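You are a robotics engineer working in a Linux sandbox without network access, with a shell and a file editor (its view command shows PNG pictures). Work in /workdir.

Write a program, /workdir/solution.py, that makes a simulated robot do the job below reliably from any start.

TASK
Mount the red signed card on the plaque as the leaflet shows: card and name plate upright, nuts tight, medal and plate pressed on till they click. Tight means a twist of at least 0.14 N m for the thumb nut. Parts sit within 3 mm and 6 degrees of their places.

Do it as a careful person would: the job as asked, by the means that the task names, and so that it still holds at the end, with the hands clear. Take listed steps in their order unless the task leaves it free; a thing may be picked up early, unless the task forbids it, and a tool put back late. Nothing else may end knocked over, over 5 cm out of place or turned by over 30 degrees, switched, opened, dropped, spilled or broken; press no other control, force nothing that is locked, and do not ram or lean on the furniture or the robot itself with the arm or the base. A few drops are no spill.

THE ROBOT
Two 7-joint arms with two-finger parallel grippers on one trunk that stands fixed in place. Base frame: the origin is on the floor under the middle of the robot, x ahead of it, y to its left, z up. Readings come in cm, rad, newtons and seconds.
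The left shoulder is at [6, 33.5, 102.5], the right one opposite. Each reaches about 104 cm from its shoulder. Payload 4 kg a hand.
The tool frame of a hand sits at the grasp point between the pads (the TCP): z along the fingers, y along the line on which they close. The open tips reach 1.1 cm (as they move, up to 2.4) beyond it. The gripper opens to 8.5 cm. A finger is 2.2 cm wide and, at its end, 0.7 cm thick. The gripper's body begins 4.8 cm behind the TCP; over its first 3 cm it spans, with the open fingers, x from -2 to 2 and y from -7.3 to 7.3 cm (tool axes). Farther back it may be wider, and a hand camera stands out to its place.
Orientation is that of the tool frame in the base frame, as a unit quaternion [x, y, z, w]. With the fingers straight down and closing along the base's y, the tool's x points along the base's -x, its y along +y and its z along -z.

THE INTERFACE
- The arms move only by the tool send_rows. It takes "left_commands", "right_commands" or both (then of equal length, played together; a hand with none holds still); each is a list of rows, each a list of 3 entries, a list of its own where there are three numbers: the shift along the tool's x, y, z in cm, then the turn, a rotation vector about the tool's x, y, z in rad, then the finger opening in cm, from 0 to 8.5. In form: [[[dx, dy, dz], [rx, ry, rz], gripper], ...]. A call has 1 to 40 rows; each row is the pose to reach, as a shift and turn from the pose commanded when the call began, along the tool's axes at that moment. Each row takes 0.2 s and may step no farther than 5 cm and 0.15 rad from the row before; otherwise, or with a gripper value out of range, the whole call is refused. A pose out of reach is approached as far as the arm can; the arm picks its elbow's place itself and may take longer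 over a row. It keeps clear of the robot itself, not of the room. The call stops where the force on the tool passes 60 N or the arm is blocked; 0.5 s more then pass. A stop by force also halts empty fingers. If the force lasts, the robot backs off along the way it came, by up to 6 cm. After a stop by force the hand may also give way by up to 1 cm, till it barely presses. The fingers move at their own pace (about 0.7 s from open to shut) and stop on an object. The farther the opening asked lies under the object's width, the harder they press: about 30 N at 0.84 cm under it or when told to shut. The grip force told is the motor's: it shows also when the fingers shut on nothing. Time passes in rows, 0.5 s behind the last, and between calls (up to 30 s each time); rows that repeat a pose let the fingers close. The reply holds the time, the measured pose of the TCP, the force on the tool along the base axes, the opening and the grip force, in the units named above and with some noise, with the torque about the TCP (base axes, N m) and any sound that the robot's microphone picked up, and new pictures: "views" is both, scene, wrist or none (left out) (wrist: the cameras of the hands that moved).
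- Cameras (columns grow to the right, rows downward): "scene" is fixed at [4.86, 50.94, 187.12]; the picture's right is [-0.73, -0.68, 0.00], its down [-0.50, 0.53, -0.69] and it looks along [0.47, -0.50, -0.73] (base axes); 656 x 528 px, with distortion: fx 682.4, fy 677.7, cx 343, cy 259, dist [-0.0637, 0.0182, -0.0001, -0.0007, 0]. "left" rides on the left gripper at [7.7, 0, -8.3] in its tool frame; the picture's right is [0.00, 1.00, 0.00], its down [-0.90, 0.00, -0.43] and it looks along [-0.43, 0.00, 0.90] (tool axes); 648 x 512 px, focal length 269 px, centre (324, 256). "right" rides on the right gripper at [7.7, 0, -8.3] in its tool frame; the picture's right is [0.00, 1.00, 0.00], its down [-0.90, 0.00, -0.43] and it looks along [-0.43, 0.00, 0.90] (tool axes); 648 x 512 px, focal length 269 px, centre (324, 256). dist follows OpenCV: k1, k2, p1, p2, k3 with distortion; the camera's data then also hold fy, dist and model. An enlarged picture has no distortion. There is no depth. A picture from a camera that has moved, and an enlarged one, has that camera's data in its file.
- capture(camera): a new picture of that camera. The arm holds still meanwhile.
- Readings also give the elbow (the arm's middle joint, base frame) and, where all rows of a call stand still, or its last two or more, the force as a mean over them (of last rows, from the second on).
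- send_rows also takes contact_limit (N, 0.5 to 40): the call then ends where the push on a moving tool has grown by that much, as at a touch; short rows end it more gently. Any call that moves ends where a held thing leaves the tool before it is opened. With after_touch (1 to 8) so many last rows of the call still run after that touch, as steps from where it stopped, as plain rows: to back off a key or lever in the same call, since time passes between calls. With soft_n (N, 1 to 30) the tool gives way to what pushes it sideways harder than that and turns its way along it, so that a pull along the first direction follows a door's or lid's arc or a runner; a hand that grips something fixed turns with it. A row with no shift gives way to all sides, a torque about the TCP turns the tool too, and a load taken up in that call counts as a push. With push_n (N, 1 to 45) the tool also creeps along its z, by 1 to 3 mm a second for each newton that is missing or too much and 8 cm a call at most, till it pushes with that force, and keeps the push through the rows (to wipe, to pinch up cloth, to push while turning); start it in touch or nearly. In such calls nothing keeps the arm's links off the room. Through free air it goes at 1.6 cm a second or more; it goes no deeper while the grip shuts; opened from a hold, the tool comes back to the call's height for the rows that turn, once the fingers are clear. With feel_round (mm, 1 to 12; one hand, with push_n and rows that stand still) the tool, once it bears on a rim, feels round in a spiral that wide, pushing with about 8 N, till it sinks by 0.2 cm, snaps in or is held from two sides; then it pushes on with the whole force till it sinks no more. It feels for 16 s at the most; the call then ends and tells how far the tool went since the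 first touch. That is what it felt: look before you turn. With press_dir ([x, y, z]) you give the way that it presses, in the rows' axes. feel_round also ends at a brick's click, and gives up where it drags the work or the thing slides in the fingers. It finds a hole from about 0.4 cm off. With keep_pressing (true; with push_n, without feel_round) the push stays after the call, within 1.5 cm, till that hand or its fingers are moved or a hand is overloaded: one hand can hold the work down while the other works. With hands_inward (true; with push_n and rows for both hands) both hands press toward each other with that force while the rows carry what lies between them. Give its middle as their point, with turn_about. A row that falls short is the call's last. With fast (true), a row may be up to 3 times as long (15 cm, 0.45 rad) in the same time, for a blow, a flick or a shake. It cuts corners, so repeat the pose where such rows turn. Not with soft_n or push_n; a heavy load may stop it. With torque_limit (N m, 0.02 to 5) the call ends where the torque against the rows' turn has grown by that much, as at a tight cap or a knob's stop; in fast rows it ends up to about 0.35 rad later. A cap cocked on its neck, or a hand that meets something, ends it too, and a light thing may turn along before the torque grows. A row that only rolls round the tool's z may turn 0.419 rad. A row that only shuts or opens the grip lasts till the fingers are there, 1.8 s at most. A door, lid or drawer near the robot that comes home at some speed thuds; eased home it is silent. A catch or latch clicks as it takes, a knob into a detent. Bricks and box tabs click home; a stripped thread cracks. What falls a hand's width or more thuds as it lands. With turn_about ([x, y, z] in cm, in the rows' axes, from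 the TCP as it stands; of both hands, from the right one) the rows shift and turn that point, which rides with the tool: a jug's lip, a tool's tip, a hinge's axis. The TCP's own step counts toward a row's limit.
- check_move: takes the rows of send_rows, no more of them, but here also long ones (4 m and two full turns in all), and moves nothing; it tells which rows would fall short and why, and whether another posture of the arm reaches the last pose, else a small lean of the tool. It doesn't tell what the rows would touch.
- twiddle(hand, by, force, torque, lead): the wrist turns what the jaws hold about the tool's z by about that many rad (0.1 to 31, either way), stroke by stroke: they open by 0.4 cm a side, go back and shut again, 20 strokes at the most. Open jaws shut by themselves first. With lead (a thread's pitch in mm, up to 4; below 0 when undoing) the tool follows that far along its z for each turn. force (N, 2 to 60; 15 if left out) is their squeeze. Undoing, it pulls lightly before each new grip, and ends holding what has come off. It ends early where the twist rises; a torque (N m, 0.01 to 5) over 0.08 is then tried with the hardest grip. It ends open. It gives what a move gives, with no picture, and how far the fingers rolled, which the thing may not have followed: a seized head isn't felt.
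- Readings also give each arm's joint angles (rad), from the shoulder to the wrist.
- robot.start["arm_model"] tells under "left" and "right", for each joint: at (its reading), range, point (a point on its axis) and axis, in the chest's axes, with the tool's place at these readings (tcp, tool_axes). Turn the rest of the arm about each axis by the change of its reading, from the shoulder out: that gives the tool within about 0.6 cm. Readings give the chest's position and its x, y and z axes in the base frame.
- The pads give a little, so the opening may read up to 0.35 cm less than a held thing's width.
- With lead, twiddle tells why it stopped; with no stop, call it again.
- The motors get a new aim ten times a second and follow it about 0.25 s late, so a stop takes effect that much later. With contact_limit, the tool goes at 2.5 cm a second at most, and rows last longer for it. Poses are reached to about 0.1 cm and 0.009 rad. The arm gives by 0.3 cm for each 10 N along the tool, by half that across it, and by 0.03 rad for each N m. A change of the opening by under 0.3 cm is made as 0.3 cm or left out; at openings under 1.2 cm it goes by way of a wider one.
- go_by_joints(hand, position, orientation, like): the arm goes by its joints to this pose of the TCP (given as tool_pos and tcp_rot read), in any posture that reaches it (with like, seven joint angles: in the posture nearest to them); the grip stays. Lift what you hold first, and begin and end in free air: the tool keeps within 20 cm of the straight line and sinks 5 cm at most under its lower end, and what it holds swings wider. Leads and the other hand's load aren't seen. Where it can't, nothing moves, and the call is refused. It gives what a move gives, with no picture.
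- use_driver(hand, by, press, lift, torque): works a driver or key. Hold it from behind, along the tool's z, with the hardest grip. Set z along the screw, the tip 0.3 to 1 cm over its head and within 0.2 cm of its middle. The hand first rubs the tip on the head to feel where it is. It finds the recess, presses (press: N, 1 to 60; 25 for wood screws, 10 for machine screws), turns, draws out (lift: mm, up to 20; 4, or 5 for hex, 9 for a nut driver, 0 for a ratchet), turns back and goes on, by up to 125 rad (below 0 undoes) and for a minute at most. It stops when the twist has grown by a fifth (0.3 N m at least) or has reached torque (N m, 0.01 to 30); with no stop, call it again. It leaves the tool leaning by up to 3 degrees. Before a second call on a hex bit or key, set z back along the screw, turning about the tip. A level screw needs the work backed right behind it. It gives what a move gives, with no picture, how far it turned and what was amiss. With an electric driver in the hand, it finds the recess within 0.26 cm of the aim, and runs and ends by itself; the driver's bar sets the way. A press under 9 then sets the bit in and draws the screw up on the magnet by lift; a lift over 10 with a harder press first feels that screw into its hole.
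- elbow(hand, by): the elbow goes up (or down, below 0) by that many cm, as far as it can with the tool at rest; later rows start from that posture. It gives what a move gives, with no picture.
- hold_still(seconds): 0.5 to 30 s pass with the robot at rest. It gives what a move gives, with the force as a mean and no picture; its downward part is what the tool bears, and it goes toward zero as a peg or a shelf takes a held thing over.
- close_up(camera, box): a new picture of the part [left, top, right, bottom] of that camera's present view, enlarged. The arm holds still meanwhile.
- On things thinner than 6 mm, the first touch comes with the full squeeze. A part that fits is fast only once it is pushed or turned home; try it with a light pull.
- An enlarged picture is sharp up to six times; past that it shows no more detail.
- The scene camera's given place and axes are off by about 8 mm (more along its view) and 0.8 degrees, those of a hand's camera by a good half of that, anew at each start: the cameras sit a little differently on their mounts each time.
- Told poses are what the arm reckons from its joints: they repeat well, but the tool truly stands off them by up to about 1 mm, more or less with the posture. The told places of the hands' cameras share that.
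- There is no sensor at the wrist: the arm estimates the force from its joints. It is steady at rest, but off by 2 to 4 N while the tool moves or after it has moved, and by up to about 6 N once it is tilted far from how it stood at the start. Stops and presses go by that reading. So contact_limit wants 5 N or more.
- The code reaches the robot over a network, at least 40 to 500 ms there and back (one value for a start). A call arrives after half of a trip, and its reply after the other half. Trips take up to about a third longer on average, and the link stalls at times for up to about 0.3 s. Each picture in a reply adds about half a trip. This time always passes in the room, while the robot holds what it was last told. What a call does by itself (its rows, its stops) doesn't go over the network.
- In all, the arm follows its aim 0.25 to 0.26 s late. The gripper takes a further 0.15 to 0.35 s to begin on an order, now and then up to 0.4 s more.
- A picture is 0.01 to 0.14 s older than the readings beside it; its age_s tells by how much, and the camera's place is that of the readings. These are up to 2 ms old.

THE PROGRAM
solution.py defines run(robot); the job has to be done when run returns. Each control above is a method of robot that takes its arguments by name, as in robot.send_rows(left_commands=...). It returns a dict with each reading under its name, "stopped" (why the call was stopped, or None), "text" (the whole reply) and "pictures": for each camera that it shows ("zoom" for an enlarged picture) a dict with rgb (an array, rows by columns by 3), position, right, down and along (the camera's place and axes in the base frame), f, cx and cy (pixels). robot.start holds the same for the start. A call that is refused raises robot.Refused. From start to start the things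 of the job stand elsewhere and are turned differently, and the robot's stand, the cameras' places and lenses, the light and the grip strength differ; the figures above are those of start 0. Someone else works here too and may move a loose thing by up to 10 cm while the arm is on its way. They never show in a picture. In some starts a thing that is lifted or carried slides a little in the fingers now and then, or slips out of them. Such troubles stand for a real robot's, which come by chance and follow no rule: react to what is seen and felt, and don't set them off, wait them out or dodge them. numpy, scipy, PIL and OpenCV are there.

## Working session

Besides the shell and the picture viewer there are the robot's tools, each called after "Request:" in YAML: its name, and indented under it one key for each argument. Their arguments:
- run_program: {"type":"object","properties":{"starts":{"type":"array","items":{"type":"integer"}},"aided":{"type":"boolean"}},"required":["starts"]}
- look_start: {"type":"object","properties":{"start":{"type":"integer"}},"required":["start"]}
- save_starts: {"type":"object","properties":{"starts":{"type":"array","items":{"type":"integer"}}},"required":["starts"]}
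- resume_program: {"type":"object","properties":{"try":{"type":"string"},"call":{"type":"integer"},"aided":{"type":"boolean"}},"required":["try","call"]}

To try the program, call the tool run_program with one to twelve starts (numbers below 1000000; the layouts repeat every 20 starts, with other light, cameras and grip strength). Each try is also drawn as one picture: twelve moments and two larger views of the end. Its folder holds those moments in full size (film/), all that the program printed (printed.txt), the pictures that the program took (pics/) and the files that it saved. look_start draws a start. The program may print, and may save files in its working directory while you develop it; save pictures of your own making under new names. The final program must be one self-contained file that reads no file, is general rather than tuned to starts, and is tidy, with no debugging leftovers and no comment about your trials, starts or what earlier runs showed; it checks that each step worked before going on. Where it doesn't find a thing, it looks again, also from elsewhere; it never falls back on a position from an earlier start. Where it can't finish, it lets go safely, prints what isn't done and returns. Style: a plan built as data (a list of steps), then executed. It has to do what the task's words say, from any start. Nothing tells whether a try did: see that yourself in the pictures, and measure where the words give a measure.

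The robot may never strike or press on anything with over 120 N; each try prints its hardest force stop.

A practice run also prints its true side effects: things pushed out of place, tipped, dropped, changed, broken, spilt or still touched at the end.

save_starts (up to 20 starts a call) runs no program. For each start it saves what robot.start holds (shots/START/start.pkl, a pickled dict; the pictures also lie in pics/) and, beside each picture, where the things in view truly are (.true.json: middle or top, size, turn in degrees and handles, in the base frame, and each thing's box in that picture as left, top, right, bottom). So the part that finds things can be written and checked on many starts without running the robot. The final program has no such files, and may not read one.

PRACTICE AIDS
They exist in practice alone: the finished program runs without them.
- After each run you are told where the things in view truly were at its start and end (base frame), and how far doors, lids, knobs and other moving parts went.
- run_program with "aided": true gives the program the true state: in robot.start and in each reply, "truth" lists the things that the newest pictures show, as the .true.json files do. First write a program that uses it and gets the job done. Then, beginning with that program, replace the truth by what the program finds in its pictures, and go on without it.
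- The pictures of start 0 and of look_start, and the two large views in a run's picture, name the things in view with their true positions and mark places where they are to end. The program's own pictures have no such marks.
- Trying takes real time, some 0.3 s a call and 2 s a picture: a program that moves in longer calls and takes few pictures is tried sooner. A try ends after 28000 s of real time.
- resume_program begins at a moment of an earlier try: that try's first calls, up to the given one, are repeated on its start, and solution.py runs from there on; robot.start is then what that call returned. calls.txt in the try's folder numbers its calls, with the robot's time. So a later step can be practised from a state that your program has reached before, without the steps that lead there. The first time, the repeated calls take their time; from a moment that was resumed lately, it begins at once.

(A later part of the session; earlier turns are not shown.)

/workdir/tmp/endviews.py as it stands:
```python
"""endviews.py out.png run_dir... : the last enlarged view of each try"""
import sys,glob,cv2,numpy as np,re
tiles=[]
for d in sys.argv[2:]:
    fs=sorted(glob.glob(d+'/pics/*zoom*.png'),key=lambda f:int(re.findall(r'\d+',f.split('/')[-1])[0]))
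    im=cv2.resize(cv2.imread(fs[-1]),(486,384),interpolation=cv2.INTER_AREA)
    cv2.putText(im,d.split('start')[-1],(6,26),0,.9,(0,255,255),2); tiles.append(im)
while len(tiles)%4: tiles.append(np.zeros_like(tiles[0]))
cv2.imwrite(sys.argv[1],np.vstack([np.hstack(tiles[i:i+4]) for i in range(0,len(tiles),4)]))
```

Request:
run_program:
  starts: [194,196,212,213,215,217,218,219,220,221,222,223]

```text
start 194: the program ran to its end; ended at 1719 s after 548 calls; force stops 0; side effects: none; picture: runs/027_start194/film.png
truly, at the start (base frame, cm): walnut plaque middle [36.5, 0.3, 95.3], turned -3.0 degrees; card bed middle [41.5, 19.8, 95.6], turned -90.0 degrees; signed card middle [43.7, -26.5, 95.1], turned -90.0 degrees; acrylic cover middle [41.5, 30.2, 95.3], turned -90.0 degrees; thumb nut middle [30.7, 31.7, 94.5], turned -90.0 degrees; thumb nut middle [41.4, 36.9, 93.7], turned 8.0 degrees; thumb nut middle [30.6, 13.6, 93.7], turned -21.0 degrees; thumb nut middle [45.4, 11.5, 93.7], turned 90.0 degrees; football medal middle [45.8, -35.7, 93.7], turned -49.0 degrees; name plate middle [35.0, -32.8, 93.8], turned -173.0 degrees; signed card middle [43.6, -16.1, 95.1], turned -90.0 degrees; parts rest middle [39.7, -21.4, 94.0], turned -90.0 degrees; parts rest middle [39.1, 25.0, 94.0], turned -90.0 degrees; card plaque leaflet middle [61.7, 6.7, 106.3], turned -91.0 degrees; light tent plug middle [71.8, -30.0, 106.0], turned -90.0 degrees; light tent cord middle [63.0, -40.0, 94.6]
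truly, at the end (base frame, cm): walnut plaque middle [36.4, 0.4, 95.3], turned -3.0 degrees; card bed middle [32.4, 0.7, 95.8], turned 177.0 degrees; signed card middle [32.4, 0.6, 96.1], turned -3.0 degrees; acrylic cover middle [32.4, 0.7, 96.7], turned 177.0 degrees; thumb nut middle [29.8, -4.9, 97.6], turned -156.0 degrees; thumb nut middle [30.5, 6.5, 97.6], turned -120.0 degrees; thumb nut middle [35.1, 6.2, 97.6], turned 22.0 degrees; thumb nut middle [34.4, -5.2, 97.6], turned 21.0 degrees; football medal middle [41.6, 3.7, 95.3], turned -8.0 degrees; name plate middle [41.2, -3.5, 95.3], turned -3.0 degrees; parts rest middle [39.1, 25.0, 94.0], turned -90.0 degrees; light tent button middle [19.7, -63.5, 113.0], slid to -0.0 (shut 0.0, open 0.2); parts rest middle [39.7, -21.4, 94.0], turned -90.0 degrees; signed card middle [43.6, -16.1, 95.1], turned -90.0 degrees; light tent cord middle [63.0, -40.0, 94.6]
truly, parts that move: third cabinet shallow drawer slides from 0 (shut) to 320 (open) mm: 0 at the start, 0 to 0 on the way, 0 at the end; third cabinet tool drawer slides from 0 (shut) to 320 (open) mm: 0 at the start, 0 to 0 on the way, 0 at the end; second cabinet shallow drawer slides from 0 (shut) to 320 (open) mm: 0 at the start, 0 to 0 on the way, 0 at the end; second cabinet tool drawer slides from 0 (shut) to 320 (open) mm: 0 at the start, 0 to 0 on the way, 0 at the end; light tent button slides from 0 (shut) to 2 (open) mm: -0 at the start, -0 to -0 on the way, -0 at the end
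set the card bed on the studs: the card bed has slipped out of the fingers
screw thumb nut 4 down tight: the thumb nut has slipped out of the fingers
The card is mounted.

start 196: the program ran to its end; ended at 1567 s after 454 calls; force stops 0; side effects: none; picture: runs/027_start196/film.png
truly, at the start (base frame, cm): walnut plaque middle [51.4, 3.8, 95.3], turned -93.0 degrees; card bed middle [51.5, 19.8, 95.6], turned -90.0 degrees; signed card middle [52.4, -30.5, 95.1], turned -92.0 degrees; acrylic cover middle [51.5, 30.2, 95.3], turned -90.0 degrees; thumb nut middle [46.5, 36.8, 93.7], turned -84.0 degrees; thumb nut middle [53.7, 36.8, 93.7], turned 147.0 degrees; thumb nut middle [38.3, 31.0, 94.0], turned -81.0 degrees; thumb nut middle [41.6, 17.5, 94.5], turned -90.0 degrees; football medal middle [39.6, -18.3, 94.5], turned -134.0 degrees; name plate middle [39.2, -32.9, 94.6], turned 4.0 degrees; signed card middle [52.9, -20.1, 95.1], turned -92.0 degrees; parts rest middle [48.7, -25.1, 94.0], turned -92.0 degrees; parts rest middle [49.1, 25.0, 94.0], turned -90.0 degrees; card plaque leaflet middle [71.0, 6.0, 106.3], turned -90.0 degrees; third cabinet shallow drawer middle [51.3, 4.3, 81.3], slid to 0.0 (shut 0.0, open 32.0)
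truly, at the end (base frame, cm): walnut plaque middle [51.3, 3.8, 95.3], turned -92.0 degrees; card bed middle [51.5, 7.9, 95.8], turned -92.0 degrees; signed card middle [51.6, 7.9, 96.1], turned -92.0 degrees; acrylic cover middle [51.5, 7.9, 96.7], turned -92.0 degrees; thumb nut middle [57.1, 5.3, 97.6], turned 149.0 degrees; thumb nut middle [57.3, 9.9, 97.6], turned 173.0 degrees; thumb nut middle [45.7, 5.7, 97.6], turned 168.0 degrees; thumb nut middle [45.9, 10.3, 97.6], turned -117.0 degrees; football medal middle [54.8, -1.3, 95.3], turned -93.0 degrees; name plate middle [47.6, -1.0, 95.3], turned -92.0 degrees; parts rest middle [48.7, -25.1, 94.0], turned -92.0 degrees; parts rest middle [49.1, 25.0, 94.0], turned -90.0 degrees; signed card middle [52.9, -20.1, 95.1], turned -92.0 degrees
truly, parts that move: third cabinet shallow drawer slides from 0 (shut) to 320 (open) mm: 0 at the start, 0 to 0 on the way, 0 at the end; light tent button slides from 0 (shut) to 2 (open) mm: -0 at the start, -0 to -0 on the way, -0 at the end; second cabinet shallow drawer slides from 0 (shut) to 320 (open) mm: 0 at the start, 0 to 0 on the way, 0 at the end; third cabinet tool drawer slides from 0 (shut) to 320 (open) mm: 0 at the start, 0 to 0 on the way, 0 at the end
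press the name plate on, upright: the name plate is not where it was
The card is mounted.

start 212: the program ran to its end; ended at 1571 s after 460 calls; force stops 0; side effects: none; picture: runs/027_start212/film.png
truly, at the start (base frame, cm): walnut plaque middle [38.9, -6.9, 95.3], turned -4.0 degrees; card bed middle [41.5, 9.8, 95.6], turned -90.0 degrees; signed card middle [41.1, -35.0, 95.1], turned -89.0 degrees; acrylic cover middle [41.5, 20.2, 95.3], turned -90.0 degrees; thumb nut middle [52.0, 22.0, 93.7], turned -156.0 degrees; thumb nut middle [32.2, 19.6, 94.5], turned 12.0 degrees; thumb nut middle [28.8, 10.3, 93.9], turned -18.0 degrees; thumb nut middle [31.0, 24.7, 94.5], turned 152.0 degrees; football medal middle [28.3, -22.0, 94.5], turned 73.0 degrees; name plate middle [52.3, -38.4, 93.7], turned 73.0 degrees; signed card middle [40.9, -24.6, 95.1], turned -89.0 degrees; parts rest middle [37.0, -29.9, 94.0], turned -89.0 degrees; parts rest middle [39.1, 15.0, 94.0], turned -90.0 degrees; card plaque leaflet middle [60.8, -4.2, 106.3], turned -88.0 degrees; third cabinet shallow drawer middle [41.3, -5.7, 81.3], slid to 0.0 (shut 0.0, open 32.0); light tent cord middle [63.1, -50.0, 94.6]
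truly, at the end (base frame, cm): walnut plaque middle [38.8, -6.9, 95.3], turned -4.0 degrees; card bed middle [34.8, -6.6, 95.8], turned 176.0 degrees; signed card middle [34.9, -6.6, 96.1], turned -4.0 degrees; acrylic cover middle [34.7, -6.6, 96.7], turned 176.0 degrees; thumb nut middle [32.9, -0.8, 97.6], turned -133.0 degrees; thumb nut middle [37.5, -1.1, 97.6], turned -8.0 degrees; thumb nut middle [36.7, -12.5, 97.6], turned -43.0 degrees; thumb nut middle [32.1, -12.2, 97.6], turned 73.0 degrees; football medal middle [44.0, -3.7, 95.3], turned -4.0 degrees; name plate middle [43.5, -10.9, 95.3], turned -4.0 degrees; parts rest middle [37.0, -29.9, 94.0], turned -89.0 degrees; signed card middle [40.9, -24.6, 95.1], turned -89.0 degrees; parts rest middle [39.1, 15.0, 94.0], turned -90.0 degrees
truly, parts that move: third cabinet shallow drawer slides from 0 (shut) to 320 (open) mm: 0 at the start, 0 to 0 on the way, 0 at the end; third cabinet tool drawer slides from 0 (shut) to 320 (open) mm: 0 at the start, 0 to 0 on the way, 0 at the end; second cabinet shallow drawer slides from 0 (shut) to 320 (open) mm: 0 at the start, 0 to 0 on the way, 0 at the end; second cabinet tool drawer slides from 0 (shut) to 320 (open) mm: 0 at the start, 0 to 0 on the way, 0 at the end
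screw thumb nut 3 down tight: the thumb nut has slipped out of the fingers
The card is mounted.

start 213: the program ran to its end; ended at 1620 s after 513 calls; force stops 0; side effects: none; picture: runs/027_start213/film.png
truly, at the start (base frame, cm): walnut plaque middle [50.0, -2.2, 95.3], turned -95.0 degrees; card bed middle [51.5, 14.8, 95.6], turned -90.0 degrees; signed card middle [51.4, -32.5, 95.1], turned -91.0 degrees; acrylic cover middle [51.5, 25.2, 95.3], turned -90.0 degrees; thumb nut middle [38.7, 29.9, 93.8], turned -78.0 degrees; thumb nut middle [41.6, 22.5, 94.5], turned -90.0 degrees; thumb nut middle [38.2, 21.9, 93.7], turned 174.0 degrees; thumb nut middle [41.6, 12.5, 94.5], turned -90.0 degrees; football medal middle [41.2, -24.9, 94.5], turned 148.0 degrees; name plate middle [61.9, -34.5, 93.7], turned 99.0 degrees; signed card middle [51.6, -22.1, 95.1], turned -91.0 degrees; parts rest middle [47.5, -27.2, 94.0], turned -91.0 degrees; parts rest middle [49.1, 20.0, 94.0], turned -90.0 degrees; card plaque leaflet middle [70.8, 0.9, 106.3], turned -90.0 degrees; third cabinet shallow drawer middle [51.3, -0.7, 81.3], slid to 0.0 (shut 0.0, open 32.0); light tent plug middle [81.8, -35.0, 106.0], turned -90.0 degrees
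truly, at the end (base frame, cm): walnut plaque middle [50.1, -2.1, 95.3], turned -95.0 degrees; card bed middle [50.4, 1.8, 95.8], turned -95.0 degrees; signed card middle [50.4, 1.9, 96.1], turned -95.0 degrees; acrylic cover middle [50.5, 1.8, 96.7], turned -95.0 degrees; thumb nut middle [56.3, 3.6, 97.6], turned -127.0 degrees; thumb nut middle [44.9, 4.6, 97.6], turned -124.0 degrees; thumb nut middle [44.5, 0.1, 97.6], turned 96.0 degrees; thumb nut middle [55.9, -1.0, 97.6], turned -102.0 degrees; football medal middle [53.2, -7.4, 95.3], turned -96.0 degrees; name plate middle [46.0, -6.8, 95.3], turned -95.0 degrees; parts rest middle [47.5, -27.2, 94.0], turned -91.0 degrees; signed card middle [51.6, -22.1, 95.1], turned -91.0 degrees; parts rest middle [49.1, 20.0, 94.0], turned -90.0 degrees
truly, parts that move: third cabinet shallow drawer slides from 0 (shut) to 320 (open) mm: 0 at the start, 0 to 0 on the way, 0 at the end; third cabinet tool drawer slides from 0 (shut) to 320 (open) mm: 0 at the start, 0 to 0 on the way, 0 at the end; second cabinet shallow drawer slides from 0 (shut) to 320 (open) mm: 0 at the start, 0 to 0 on the way, 0 at the end; third cabinet lowest drawer slides from 0 (shut) to 320 (open) mm: 0 at the start, 0 to 0 on the way, 0 at the end
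lay the red card upright in the bed: the red card has slipped out of the fingers
press the medal on: the medal has slipped out of the fingers
press the medal on: the medal is not where it was
The card is mounted.

start 215: the program ran to its end; ended at 1713 s after 608 calls; force stops 0; side effects: none; picture: runs/027_start215/film.png
truly, at the start (base frame, cm): walnut plaque middle [58.6, -4.5, 95.3], turned -91.0 degrees; card bed middle [61.5, 14.8, 95.6], turned -90.0 degrees; signed card middle [62.5, -31.3, 95.1], turned -90.0 degrees; acrylic cover middle [61.5, 25.2, 95.3], turned -90.0 degrees; thumb nut middle [56.0, 8.5, 93.7], turned 82.0 degrees; thumb nut middle [50.7, 24.2, 94.5], turned -63.0 degrees; thumb nut middle [51.2, 31.6, 93.7], turned 55.0 degrees; thumb nut middle [48.7, 10.7, 93.9], turned -83.0 degrees; football medal middle [50.2, -22.0, 94.6], turned -99.0 degrees; name plate middle [63.0, -41.0, 93.7], turned -36.0 degrees; parts rest middle [59.1, 20.0, 94.0], turned -90.0 degrees; parts rest middle [58.5, -26.1, 94.0], turned -90.0 degrees; signed card middle [62.4, -20.9, 95.1], turned -90.0 degrees; third cabinet shallow drawer middle [61.3, -0.7, 81.3], slid to 0.0 (shut 0.0, open 32.0)
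truly, at the end (base frame, cm): walnut plaque middle [58.5, -4.9, 95.3], turned -90.0 degrees; card bed middle [58.5, -0.9, 95.8], turned -89.0 degrees; signed card middle [58.5, -0.9, 96.1], turned -89.0 degrees; acrylic cover middle [58.5, -0.9, 96.7], turned 90.0 degrees; thumb nut middle [52.8, -3.1, 97.6], turned 81.0 degrees; thumb nut middle [52.8, 1.5, 97.6], turned -94.0 degrees; thumb nut middle [64.2, 1.4, 97.6], turned 84.0 degrees; thumb nut middle [64.2, -3.2, 97.6], turned -147.0 degrees; football medal middle [62.1, -9.9, 95.3], turned -94.0 degrees; name plate middle [54.9, -9.9, 95.3], turned -90.0 degrees; parts rest middle [58.5, -26.1, 94.0], turned -90.0 degrees; parts rest middle [59.1, 20.0, 94.0], turned -90.0 degrees; signed card middle [62.4, -20.9, 95.1], turned -90.0 degrees
truly, parts that move: third cabinet shallow drawer slides from 0 (shut) to 320 (open) mm: 0 at the start, 0 to 0 on the way, 0 at the end; third cabinet tool drawer slides from 0 (shut) to 320 (open) mm: 0 at the start, 0 to 0 on the way, 0 at the end; second cabinet shallow drawer slides from 0 (shut) to 320 (open) mm: 0 at the start, 0 to 0 on the way, 0 at the end; second cabinet tool drawer slides from 0 (shut) to 320 (open) mm: 0 at the start, 0 to 0 on the way, 0 at the end; third cabinet lowest drawer slides from 0 (shut) to 320 (open) mm: 0 at the start, 0 to 0 on the way, 0 at the end
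set the cover on the studs: the cover has slipped out of the fingers
set the cover on the studs: the cover has slipped out of the fingers
screw thumb nut 4 down tight: the thumb nut is not where it was
press the name plate on, upright: the name plate has slipped out of the fingers
press the name plate on, upright: the name plate has slipped out of the fingers
The card is mounted.

start 217: the program ran to its end; ended at 1610 s after 472 calls; force stops 1, the hardest at 62 N; side effects: none; picture: runs/027_start217/film.png
truly, at the start (base frame, cm): walnut plaque middle [38.5, 2.4, 95.3], turned 173.0 degrees; card bed middle [39.6, 18.7, 95.6], turned -92.0 degrees; signed card middle [43.0, -27.9, 95.1], turned -92.0 degrees; acrylic cover middle [40.0, 29.1, 95.3], turned -92.0 degrees; thumb nut middle [30.2, 31.8, 94.5], turned -92.0 degrees; thumb nut middle [30.0, 26.8, 94.5], turned -92.0 degrees; thumb nut middle [55.3, 31.0, 93.7], turned 69.0 degrees; thumb nut middle [36.4, 36.7, 93.7], turned 120.0 degrees; football medal middle [29.0, -13.2, 93.8], turned -67.0 degrees; name plate middle [30.9, -33.1, 94.2], turned 152.0 degrees; signed card middle [43.4, -17.5, 95.1], turned -92.0 degrees; parts rest middle [39.2, -22.5, 94.0], turned -92.0 degrees; parts rest middle [37.4, 24.0, 94.0], turned -92.0 degrees; card plaque leaflet middle [60.9, 4.3, 106.3], turned -92.0 degrees; third cabinet shallow drawer middle [41.3, 4.3, 81.3], slid to 0.0 (shut 0.0, open 32.0); light tent plug middle [71.8, -30.0, 106.0], turned -90.0 degrees
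truly, at the end (base frame, cm): walnut plaque middle [38.5, 2.3, 95.3], turned 172.0 degrees; card bed middle [42.4, 1.7, 95.8], turned 173.0 degrees; signed card middle [42.4, 1.7, 96.1], turned 173.0 degrees; acrylic cover middle [42.5, 1.8, 96.7], turned 172.0 degrees; thumb nut middle [45.5, 7.1, 97.6], turned -125.0 degrees; thumb nut middle [39.5, -3.6, 97.6], turned -126.0 degrees; thumb nut middle [41.0, 7.7, 97.6], turned -86.0 degrees; thumb nut middle [44.0, -4.2, 97.6], turned 55.0 degrees; football medal middle [33.1, -0.6, 95.3], turned -7.0 degrees; name plate middle [34.0, 6.5, 95.3], turned 173.0 degrees; parts rest middle [37.4, 24.0, 94.0], turned -92.0 degrees; parts rest middle [39.2, -22.5, 94.0], turned -92.0 degrees; signed card middle [43.4, -17.5, 95.1], turned -92.0 degrees; light tent cord middle [63.0, -40.0, 94.6]
truly, parts that move: third cabinet shallow drawer slides from 0 (shut) to 320 (open) mm: 0 at the start, 0 to 0 on the way, 0 at the end; third cabinet tool drawer slides from 0 (shut) to 320 (open) mm: 0 at the start, 0 to 0 on the way, 0 at the end; second cabinet shallow drawer slides from 0 (shut) to 320 (open) mm: 0 at the start, 0 to 0 on the way, 0 at the end; second cabinet tool drawer slides from 0 (shut) to 320 (open) mm: 0 at the start, 0 to 0 on the way, 0 at the end
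The card is mounted.

start 218: the program ran to its end; ended at 1490 s after 452 calls; force stops 0; side effects: none; picture: runs/027_start218/film.png
truly, at the start (base frame, cm): walnut plaque middle [46.3, -9.8, 95.3], turned 86.0 degrees; card bed middle [51.5, 9.8, 95.6], turned -90.0 degrees; signed card middle [53.4, -36.5, 95.1], turned -87.0 degrees; acrylic cover middle [51.5, 20.2, 95.3], turned -90.0 degrees; thumb nut middle [41.7, 11.5, 94.5], turned -8.0 degrees; thumb nut middle [41.6, 26.9, 93.7], turned 16.0 degrees; thumb nut middle [46.1, 3.6, 93.7], turned 96.0 degrees; thumb nut middle [41.1, 15.5, 94.5], turned 108.0 degrees; football medal middle [38.5, -26.8, 93.8], turned 21.0 degrees; name plate middle [55.7, -43.8, 93.8], turned -137.0 degrees; signed card middle [52.8, -26.1, 95.1], turned -87.0 degrees; parts rest middle [49.1, 15.0, 94.0], turned -90.0 degrees; parts rest middle [49.1, -31.5, 94.0], turned -87.0 degrees; card plaque leaflet middle [71.0, -6.2, 106.3], turned -92.0 degrees; third cabinet shallow drawer middle [51.3, -5.7, 81.3], slid to 0.0 (shut 0.0, open 32.0); third cabinet tool drawer middle [51.1, -5.7, 72.9], slid to 0.0 (shut 0.0, open 32.0)
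truly, at the end (base frame, cm): walnut plaque middle [46.3, -9.8, 95.3], turned 86.0 degrees; card bed middle [46.0, -13.8, 95.8], turned -94.0 degrees; signed card middle [46.0, -13.8, 96.1], turned 86.0 degrees; acrylic cover middle [46.1, -13.9, 96.7], turned -94.0 degrees; thumb nut middle [51.5, -16.6, 97.6], turned -38.0 degrees; thumb nut middle [40.2, -15.7, 97.6], turned 19.0 degrees; thumb nut middle [51.9, -12.0, 97.6], turned 18.0 degrees; thumb nut middle [40.5, -11.1, 97.6], turned 49.0 degrees; football medal middle [43.1, -4.6, 95.3], turned 86.0 degrees; name plate middle [50.3, -5.1, 95.3], turned 86.0 degrees; parts rest middle [49.1, -31.5, 94.0], turned -87.0 degrees; signed card middle [52.8, -26.1, 95.1], turned -87.0 degrees; parts rest middle [49.1, 15.0, 94.0], turned -90.0 degrees; light tent button middle [29.7, -73.5, 113.0], slid to -0.0 (shut 0.0, open 0.2)
truly, parts that move: third cabinet shallow drawer slides from 0 (shut) to 320 (open) mm: 0 at the start, 0 to 0 on the way, 0 at the end; third cabinet tool drawer slides from 0 (shut) to 320 (open) mm: 0 at the start, 0 to 0 on the way, 0 at the end; second cabinet shallow drawer slides from 0 (shut) to 320 (open) mm: 0 at the start, 0 to 0 on the way, 0 at the end; second cabinet tool drawer slides from 0 (shut) to 320 (open) mm: 0 at the start, 0 to 0 on the way, 0 at the end; third cabinet lowest drawer slides from 0 (shut) to 320 (open) mm: 0 at the start, 0 to 0 on the way, 0 at the end; light tent button slides from 0 (shut) to 2 (open) mm: -0 at the start, -0 to -0 on the way, -0 at the end
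The card is mounted.

start 219: the program ran to its end; ended at 1566 s after 496 calls; force stops 0; side effects: none; picture: runs/027_start219/film.png
truly, at the start (base frame, cm): walnut plaque middle [52.3, 0.6, 95.3], turned -93.0 degrees; card bed middle [56.9, 19.9, 95.6], turned -90.0 degrees; signed card middle [58.1, -26.2, 95.1], turned -90.0 degrees; acrylic cover middle [56.8, 30.3, 95.3], turned -90.0 degrees; thumb nut middle [46.9, 32.6, 94.5], turned -90.0 degrees; thumb nut middle [43.5, 36.2, 93.7], turned -84.0 degrees; thumb nut middle [43.1, 24.1, 93.7], turned -117.0 degrees; thumb nut middle [43.1, 14.4, 93.7], turned 74.0 degrees; football medal middle [50.2, -15.5, 94.6], turned -145.0 degrees; name plate middle [58.8, -35.1, 93.7], turned 135.0 degrees; parts rest middle [54.5, 25.1, 94.0], turned -90.0 degrees; parts rest middle [54.1, -21.0, 94.0], turned -90.0 degrees; signed card middle [58.1, -15.8, 95.1], turned -90.0 degrees; card plaque leaflet middle [75.7, 4.1, 106.3], turned -90.0 degrees; third cabinet shallow drawer middle [56.3, 4.3, 81.3], slid to 0.0 (shut 0.0, open 32.0)
truly, at the end (base frame, cm): walnut plaque middle [52.3, 0.6, 95.3], turned -93.0 degrees; card bed middle [52.6, 4.6, 95.8], turned -93.0 degrees; signed card middle [52.6, 4.6, 96.1], turned -93.0 degrees; acrylic cover middle [52.6, 4.6, 96.7], turned -93.0 degrees; thumb nut middle [58.3, 6.6, 97.6], turned -126.0 degrees; thumb nut middle [58.1, 2.0, 97.6], turned -120.0 degrees; thumb nut middle [46.9, 7.2, 97.6], turned -165.0 degrees; thumb nut middle [46.7, 2.6, 97.6], turned 5.0 degrees; football medal middle [55.7, -4.5, 95.3], turned -92.0 degrees; name plate middle [48.5, -4.2, 95.3], turned -93.0 degrees; parts rest middle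 [54.5, 25.1, 94.0], turned -90.0 degrees; parts rest middle [54.1, -21.0, 94.0], turned -90.0 degrees; signed card middle [58.1, -15.8, 95.1], turned -90.0 degrees
truly, parts that move: third cabinet shallow drawer slides from 0 (shut) to 320 (open) mm: 0 at the start, 0 to 0 on the way, 0 at the end; third cabinet tool drawer slides from 0 (shut) to 320 (open) mm: 0 at the start, 0 to 0 on the way, 0 at the end; second cabinet shallow drawer slides from 0 (shut) to 320 (open) mm: 0 at the start, 0 to 0 on the way, 0 at the end; second cabinet tool drawer slides from 0 (shut) to 320 (open) mm: 0 at the start, 0 to 0 on the way, 0 at the end; third cabinet lowest drawer slides from 0 (shut) to 320 (open) mm: 0 at the start, 0 to 0 on the way, 0 at the end
lay the red card upright in the bed: the red card has slipped out of the fingers
set the cover on the studs: the cover has slipped out of the fingers
The card is mounted.

start 220: the program ran to its end; ended at 1754 s after 574 calls; force stops 0; side effects: none; picture: runs/027_start220/film.png
truly, at the start (base frame, cm): walnut plaque middle [56.6, -8.1, 95.3], turned -89.0 degrees; card bed middle [56.5, 9.8, 95.6], turned -90.0 degrees; signed card middle [56.0, -34.5, 95.1], turned -89.0 degrees; acrylic cover middle [56.5, 20.2, 95.3], turned -90.0 degrees; thumb nut middle [60.6, 26.6, 93.7], turned 81.0 degrees; thumb nut middle [43.5, 26.7, 93.7], turned -90.0 degrees; thumb nut middle [43.6, 8.2, 93.8], turned -44.0 degrees; thumb nut middle [44.1, 0.7, 93.7], turned -173.0 degrees; football medal middle [43.4, -23.2, 94.6], turned -150.0 degrees; name plate middle [47.0, -45.1, 93.7], turned 6.0 degrees; signed card middle [55.7, -24.1, 95.1], turned -89.0 degrees; parts rest middle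 [51.9, -29.4, 94.0], turned -89.0 degrees
truly, at the end (base frame, cm): walnut plaque middle [56.6, -8.0, 95.3], turned -88.0 degrees; card bed middle [56.5, -4.0, 95.8], turned -88.0 degrees; signed card middle [56.6, -4.0, 96.1], turned -88.0 degrees; acrylic cover middle [56.5, -4.1, 96.7], turned -88.0 degrees; thumb nut middle [50.8, -6.5, 97.6], turned -4.0 degrees; thumb nut middle [50.7, -1.9, 97.6], turned -115.0 degrees; thumb nut middle [62.1, -1.5, 97.6], turned -127.0 degrees; thumb nut middle [62.2, -6.1, 97.6], turned 150.0 degrees; football medal middle [60.3, -12.9, 95.3], turned -88.0 degrees; name plate middle [53.1, -13.1, 95.3], turned -88.0 degrees; parts rest middle [51.9, -29.4, 94.0], turned -89.0 degrees; signed card middle [55.7, -24.1, 95.1], turned -89.0 degrees; parts rest middle [54.1, 15.0, 94.0], turned -90.0 degrees
truly, parts that move: light tent button slides from 0 (shut) to 2 (open) mm: -0 at the start, -0 to -0 on the way, -0 at the end; third cabinet shallow drawer slides from 0 (shut) to 320 (open) mm: 0 at the start, 0 to 0 on the way, 0 at the end; second cabinet shallow drawer slides from 0 (shut) to 320 (open) mm: 0 at the start, 0 to 0 on the way, 0 at the end; third cabinet tool drawer slides from 0 (shut) to 320 (open) mm: 0 at the start, 0 to 0 on the way, 0 at the end; second cabinet tool drawer slides from 0 (shut) to 320 (open) mm: 0 at the start, 0 to 0 on the way, 0 at the end; third cabinet lowest drawer slides from 0 (shut) to 320 (open) mm: 0 at the start, 0 to 0 on the way, 0 at the end
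screw thumb nut 1 down tight: the thumb nut sits askew in the fingers
screw thumb nut 4 down tight: the thumb nut has slipped out of the fingers
The card is mounted.

start 221: the program ran to its end; ended at 1754 s after 575 calls; force stops 0; side effects: none; picture: runs/027_start221/film.png
truly, at the start (base frame, cm): walnut plaque middle [39.6, -13.8, 95.3], turned -97.0 degrees; card bed middle [41.5, 4.8, 95.6], turned -90.0 degrees; signed card middle [41.9, -40.7, 95.1], turned -90.0 degrees; acrylic cover middle [41.5, 15.2, 95.3], turned -90.0 degrees; thumb nut middle [28.8, 17.1, 93.9], turned -145.0 degrees; thumb nut middle [31.6, -0.9, 93.9], turned 92.0 degrees; thumb nut middle [31.6, 7.5, 94.5], turned -90.0 degrees; thumb nut middle [28.0, 11.7, 93.7], turned 121.0 degrees; football medal middle [32.0, -30.3, 94.8], turned -90.0 degrees; name plate middle [40.7, -49.3, 93.7], turned 30.0 degrees; card plaque leaflet middle [60.7, -4.7, 106.3], turned -91.0 degrees; parts rest middle [39.1, 10.0, 94.0], turned -90.0 degrees; signed card middle [41.8, -30.3, 95.1], turned -90.0 degrees; parts rest middle [37.8, -35.5, 94.0], turned -90.0 degrees; third cabinet shallow drawer middle [41.3, -10.7, 81.3], slid to 0.0 (shut 0.0, open 32.0); light tent plug middle [71.8, -45.0, 106.0], turned -90.0 degrees
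truly, at the end (base frame, cm): walnut plaque middle [39.6, -14.1, 95.3], turned -97.0 degrees; card bed middle [40.2, -10.1, 95.8], turned -97.0 degrees; signed card middle [40.2, -10.1, 96.1], turned -97.0 degrees; acrylic cover middle [40.2, -10.2, 96.7], turned -97.0 degrees; thumb nut middle [34.2, -11.7, 97.6], turned 114.0 degrees; thumb nut middle [45.5, -13.1, 97.6], turned 121.0 degrees; thumb nut middle [34.7, -7.2, 97.6], turned 84.0 degrees; thumb nut middle [46.0, -8.6, 97.6], turned 97.0 degrees; football medal middle [42.6, -19.5, 95.3], turned -96.0 degrees; name plate middle [35.4, -18.6, 95.3], turned -97.0 degrees; parts rest middle [37.8, -35.5, 94.0], turned -90.0 degrees; signed card middle [41.8, -30.3, 95.1], turned -90.0 degrees; parts rest middle [39.1, 10.0, 94.0], turned -90.0 degrees
truly, parts that move: third cabinet shallow drawer slides from 0 (shut) to 320 (open) mm: 0 at the start, 0 to 0 on the way, 0 at the end; third cabinet tool drawer slides from 0 (shut) to 320 (open) mm: 0 at the start, 0 to 0 on the way, 0 at the end; second cabinet shallow drawer slides from 0 (shut) to 320 (open) mm: 0 at the start, 0 to 0 on the way, 0 at the end; third cabinet lowest drawer slides from 0 (shut) to 320 (open) mm: 0 at the start, 0 to 0 on the way, 0 at the end; second cabinet tool drawer slides from 0 (shut) to 320 (open) mm: 0 at the start, 0 to 0 on the way, 0 at the end
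set the card bed on the studs: the card bed has slipped out of the fingers
set the cover on the studs: the cover has slipped out of the fingers
screw thumb nut 1 down tight: the thumb nut has slipped out of the fingers
screw thumb nut 1 down tight: the thumb nut has slipped out of the fingers
The card is mounted.

start 222: the program ran to its end; ended at 1479 s after 468 calls; force stops 0; side effects: none; picture: runs/027_start222/film.png
truly, at the start (base frame, cm): walnut plaque middle [49.7, -8.6, 95.3], turned -99.0 degrees; card bed middle [51.5, 9.8, 95.6], turned -90.0 degrees; signed card middle [51.3, -38.5, 95.1], turned -95.0 degrees; acrylic cover middle [51.5, 20.2, 95.3], turned -90.0 degrees; thumb nut middle [41.8, 26.8, 94.0], turned 0.0 degrees; thumb nut middle [38.2, 16.6, 93.7], turned 119.0 degrees; thumb nut middle [38.2, 25.2, 93.7], turned -2.0 degrees; thumb nut middle [38.5, 8.5, 94.0], turned -90.0 degrees; football medal middle [41.0, -33.8, 94.6], turned 65.0 degrees; name plate middle [39.1, -44.3, 93.7], turned -22.0 degrees; parts rest middle [49.1, 15.0, 94.0], turned -90.0 degrees; signed card middle [52.2, -28.1, 95.1], turned -95.0 degrees; parts rest middle [47.8, -33.0, 94.0], turned -95.0 degrees; card plaque leaflet middle [70.9, 4.8, 106.3], turned -90.0 degrees; third cabinet shallow drawer middle [51.3, -5.7, 81.3], slid to 0.0 (shut 0.0, open 32.0)
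truly, at the end (base frame, cm): walnut plaque middle [49.7, -8.5, 95.3], turned -98.0 degrees; card bed middle [50.2, -4.6, 95.8], turned -98.0 degrees; signed card middle [50.3, -4.6, 96.1], turned -98.0 degrees; acrylic cover middle [50.3, -4.6, 96.7], turned -98.0 degrees; thumb nut middle [44.3, -6.0, 97.6], turned 50.0 degrees; thumb nut middle [55.6, -7.7, 97.6], turned 56.0 degrees; thumb nut middle [44.9, -1.5, 97.6], turned -34.0 degrees; thumb nut middle [56.2, -3.1, 97.6], turned 72.0 degrees; football medal middle [52.5, -14.0, 95.3], turned 82.0 degrees; name plate middle [45.4, -13.0, 95.3], turned -98.0 degrees; parts rest middle [47.8, -33.0, 94.0], turned -95.0 degrees; signed card middle [52.2, -28.1, 95.1], turned -95.0 degrees; parts rest middle [49.1, 15.0, 94.0], turned -90.0 degrees
truly, parts that move: third cabinet shallow drawer slides from 0 (shut) to 320 (open) mm: 0 at the start, 0 to 0 on the way, 0 at the end; third cabinet tool drawer slides from 0 (shut) to 320 (open) mm: 0 at the start, 0 to 0 on the way, 0 at the end; second cabinet shallow drawer slides from 0 (shut) to 320 (open) mm: 0 at the start, 0 to 0 on the way, 0 at the end; second cabinet tool drawer slides from 0 (shut) to 320 (open) mm: 0 at the start, 0 to 0 on the way, 0 at the end
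The card is mounted.

start 223: the program ran to its end; ended at 1848 s after 536 calls; force stops 0; side effects: none; picture: runs/027_start223/film.png
truly, at the start (base frame, cm): walnut plaque middle [58.9, -14.7, 95.3], turned -174.0 degrees; card bed middle [61.4, 1.3, 95.6], turned -94.0 degrees; signed card middle [61.7, -45.3, 95.1], turned -88.0 degrees; acrylic cover middle [62.1, 11.7, 95.3], turned -94.0 degrees; thumb nut middle [56.2, 22.5, 93.7], turned 7.0 degrees; thumb nut middle [48.8, 14.8, 94.0], turned 96.0 degrees; thumb nut middle [51.7, 4.7, 94.5], turned -94.0 degrees; thumb nut middle [46.0, -1.0, 93.7], turned 107.0 degrees; football medal middle [49.2, -33.1, 94.5], turned -141.0 degrees; name plate middle [49.4, -40.3, 94.5], turned 102.0 degrees; parts rest middle [59.3, 6.7, 94.0], turned -94.0 degrees; card plaque leaflet middle [81.0, -9.0, 106.3], turned -90.0 degrees; third cabinet shallow drawer middle [61.3, -10.7, 81.3], slid to 0.0 (shut 0.0, open 32.0); signed card middle [61.2, -34.9, 95.1], turned -88.0 degrees; parts rest middle [57.4, -40.2, 94.0], turned -88.0 degrees
truly, at the end (base frame, cm): walnut plaque middle [58.9, -14.7, 95.3], turned -174.0 degrees; card bed middle [63.0, -14.2, 95.8], turned 6.0 degrees; signed card middle [63.0, -14.2, 96.1], turned -174.0 degrees; acrylic cover middle [63.0, -14.2, 96.7], turned 6.0 degrees; thumb nut middle [61.2, -20.2, 97.6], turned -60.0 degrees; thumb nut middle [65.8, -19.7, 97.6], turned -88.0 degrees; thumb nut middle [64.6, -8.4, 97.6], turned -121.0 degrees; thumb nut middle [60.0, -8.8, 97.6], turned -57.0 degrees; football medal middle [54.4, -18.8, 95.3], turned -174.0 degrees; name plate middle [53.6, -11.6, 95.3], turned -174.0 degrees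; parts rest middle [57.4, -40.2, 94.0], turned -88.0 degrees; signed card middle [61.2, -34.9, 95.1], turned -88.0 degrees
truly, parts that move: third cabinet shallow drawer slides from 0 (shut) to 320 (open) mm: 0 at the start, 0 to 0 on the way, 0 at the end; third cabinet tool drawer slides from 0 (shut) to 320 (open) mm: 0 at the start, 0 to 0 on the way, 0 at the end; second cabinet shallow drawer slides from 0 (shut) to 320 (open) mm: 0 at the start, 0 to 0 on the way, 0 at the end; second cabinet tool drawer slides from 0 (shut) to 320 (open) mm: 0 at the start, 0 to 0 on the way, 0 at the end; third cabinet lowest drawer slides from 0 (shut) to 320 (open) mm: 0 at the start, 0 to 0 on the way, 0 at the end
The card is mounted.
```

```bash
cd /workdir; cmp solution.py /tmp/solution_027.py && cmp solution.py runs/027_start212/solution.py && echo same; python tmp/endviews.py tmp/end027.png runs/027_start*; python - <<'E'
import numpy as np
# start: plaque, bed, card, cover, medal, plate (x, y, turn), nuts (x, y)
D={194:[(36.4,.4,-3),(32.4,.7,177),(32.4,.6,-3),(32.4,.7,177),(41.6,3.7,-8),(41.2,-3.5,-3),[(29.8,-4.9),(30.5,6.5),(35.1,6.2),(34.4,-5.2)]],
196:[(51.3,3.8,-92),(51.5,7.9,-92),(51.6,7.9,-92),(51.5,7.9,-92),(54.8,-1.3,-93),(47.6,-1,-92),[(57.1,5.3),(57.3,9.9),(45.7,5.7),(45.9,10.3)]],
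212:[(38.8,-6.9,-4),(34.8,-6.6,176),(34.9,-6.6,-4),(34.7,-6.6,176),(44,-3.7,-4),(43.5,-10.9,-4),[(32.9,-.8),(37.5,-1.1),(36.7,-12.5),(32.1,-12.2)]],
213:[(50.1,-2.1,-95),(50.4,1.8,-95),(50.4,1.9,-95),(50.5,1.8,-95),(53.2,-7.4,-96),(46,-6.8,-95),[(56.3,3.6),(44.9,4.6),(44.5,.1),(55.9,-1)]],
215:[(58.5,-4.9,-90),(58.5,-.9,-89),(58.5,-.9,-89),(58.5,-.9,90),(62.1,-9.9,-94),(54.9,-9.9,-90),[(52.8,-3.1),(52.8,1.5),(64.2,1.4),(64.2,-3.2)]],
217:[(38.5,2.3,172),(42.4,1.7,173),(42.4,1.7,173),(42.5,1.8,172),(33.1,-.6,-7),(34,6.5,173),[(45.5,7.1),(39.5,-3.6),(41,7.7),(44,-4.2)]],
218:[(46.3,-9.8,86),(46,-13.8,-94),(46,-13.8,86),(46.1,-13.9,-94),(43.1,-4.6,86),(50.3,-5.1,86),[(51.5,-16.6),(40.2,-15.7),(51.9,-12),(40.5,-11.1)]],
219:[(52.3,.6,-93),(52.6,4.6,-93),(52.6,4.6,-93),(52.6,4.6,-93),(55.7,-4.5,-92),(48.5,-4.2,-93),[(58.3,6.6),(58.1,2),(46.9,7.2),(46.7,2.6)]],
220:[(56.6,-8,-88),(56.5,-4,-88),(56.6,-4,-88),(56.5,-4.1,-88),(60.3,-12.9,-88),(53.1,-13.1,-88),[(50.8,-6.5),(50.7,-1.9),(62.1,-1.5),(62.2,-6.1)]],
221:[(39.6,-14.1,-97),(40.2,-10.1,-97),(40.2,-10.1,-97),(40.2,-10.2,-97),(42.6,-19.5,-96),(35.4,-18.6,-97),[(34.2,-11.7),(45.5,-13.1),(34.7,-7.2),(46,-8.6)]],
222:[(49.7,-8.5,-98),(50.2,-4.6,-98),(50.3,-4.6,-98),(50.3,-4.6,-98),(52.5,-14,82),(45.4,-13,-98),[(44.3,-6),(55.6,-7.7),(44.9,-1.5),(56.2,-3.1)]],
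223:[(58.9,-14.7,-174),(63,-14.2,6),(63,-14.2,-174),(63,-14.2,6),(54.4,-18.8,-174),(53.6,-11.6,-174),[(61.2,-20.2),(65.8,-19.7),(64.6,-8.4),(60,-8.8)]]}
places=[(-4,0,180),(-4,0,360),(-4,0,180),(5,3.6,180),(5,-3.6,360)]; studs=np.array([(-4+a,b) for a in(-2.3,2.3) for b in(-5.7,5.7)])
for s,(P,*parts,nuts) in D.items():
    a=np.radians(P[2]); R=np.array([[np.cos(a),np.sin(a)],[-np.sin(a),np.cos(a)]]); loc=lambda p:R@(np.array(p[:2])-P[:2])
    off=[10*np.linalg.norm(loc(p)-q[:2]) for p,q in zip(parts,places)]+[10*np.linalg.norm(studs-loc(n),axis=1).min() for n in nuts]
    ang=[abs((p[2]-P[2]+q[2]/2)%q[2]-q[2]/2) for p,q in zip(parts,places)]
    print(s,'worst offset %.1f mm'%max(off),'turns',ang)
E
grep -c slipped runs/027_start*/printed.txt | tr '\n' ' '; cat runs/027_start*/printed.txt | grep -c slipped
```

```text
same
194 worst offset 1.2 mm turns [0.0, 0.0, 0.0, 5.0, 0.0]
196 worst offset 1.9 mm turns [0.0, 0.0, 0.0, 1.0, 0.0]
212 worst offset 1.1 mm turns [0.0, 0.0, 0.0, 0.0, 0.0]
213 worst offset 1.0 mm turns [0.0, 0.0, 0.0, 1.0, 0.0]
215 worst offset 1.0 mm turns [1.0, 1.0, 0.0, 4.0, 0.0]
217 worst offset 1.1 mm turns [1.0, 1.0, 0.0, 1.0, 1.0]
218 worst offset 1.4 mm turns [0.0, 0.0, 0.0, 0.0, 0.0]
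219 worst offset 1.1 mm turns [0.0, 0.0, 0.0, 1.0, 0.0]
220 worst offset 1.4 mm turns [0.0, 0.0, 0.0, 0.0, 0.0]
221 worst offset 1.3 mm turns [0.0, 0.0, 0.0, 1.0, 0.0]
222 worst offset 0.9 mm turns [0.0, 0.0, 0.0, 0.0, 0.0]
223 worst offset 1.5 mm turns [0.0, 0.0, 0.0, 0.0, 0.0]
runs/027_start194/printed.txt:2 runs/027_start196/printed.txt:0 runs/027_start212/printed.txt:1 runs/027_start213/printed.txt:2 runs/027_start215/printed.txt:4 runs/027_start217/printed.txt:0 runs/027_start218/printed.txt:0 runs/027_start219/printed.txt:2 runs/027_start220/printed.txt:1 runs/027_start221/printed.txt:4 runs/027_start222/printed.txt:0 runs/027_start223/printed.txt:0 16
```

View /workdir/tmp/end027.png

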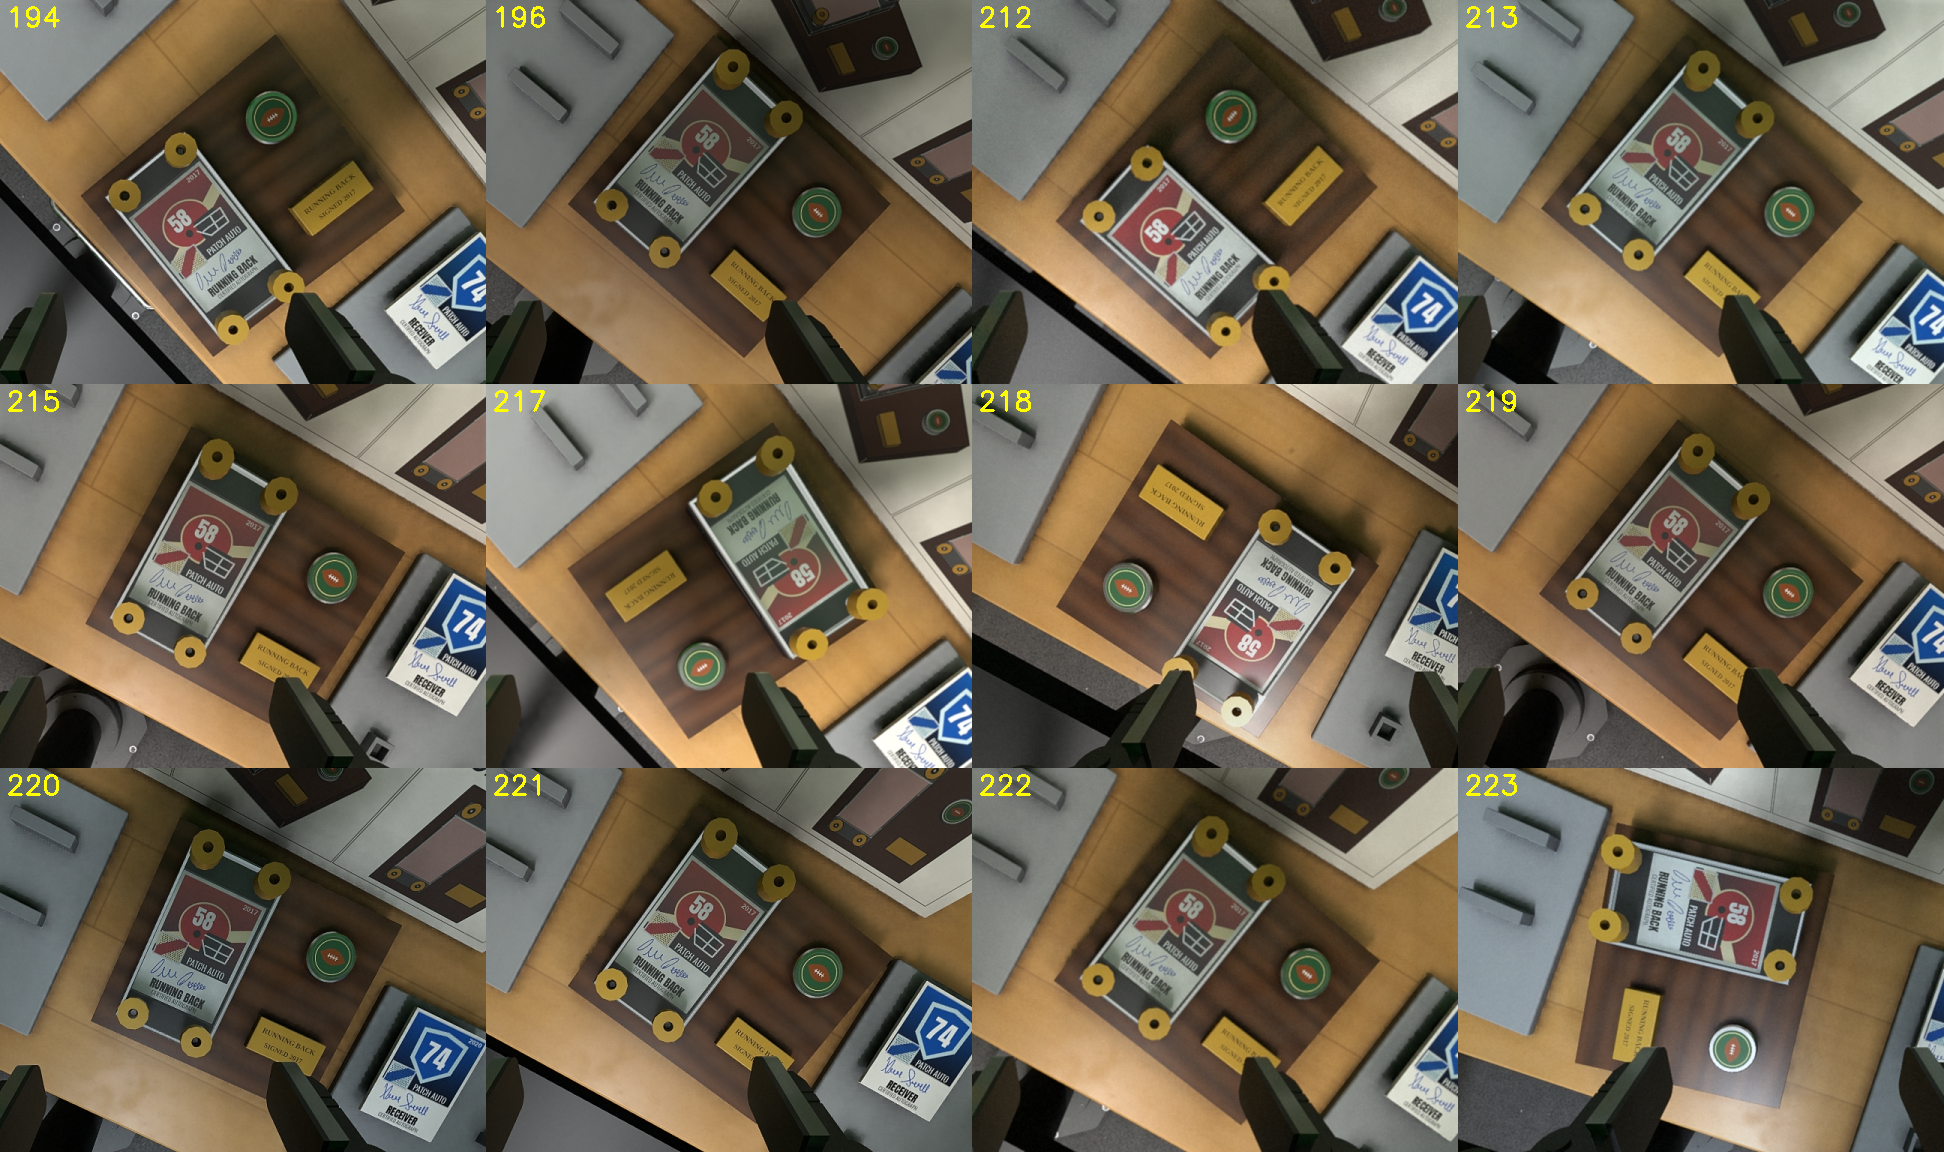

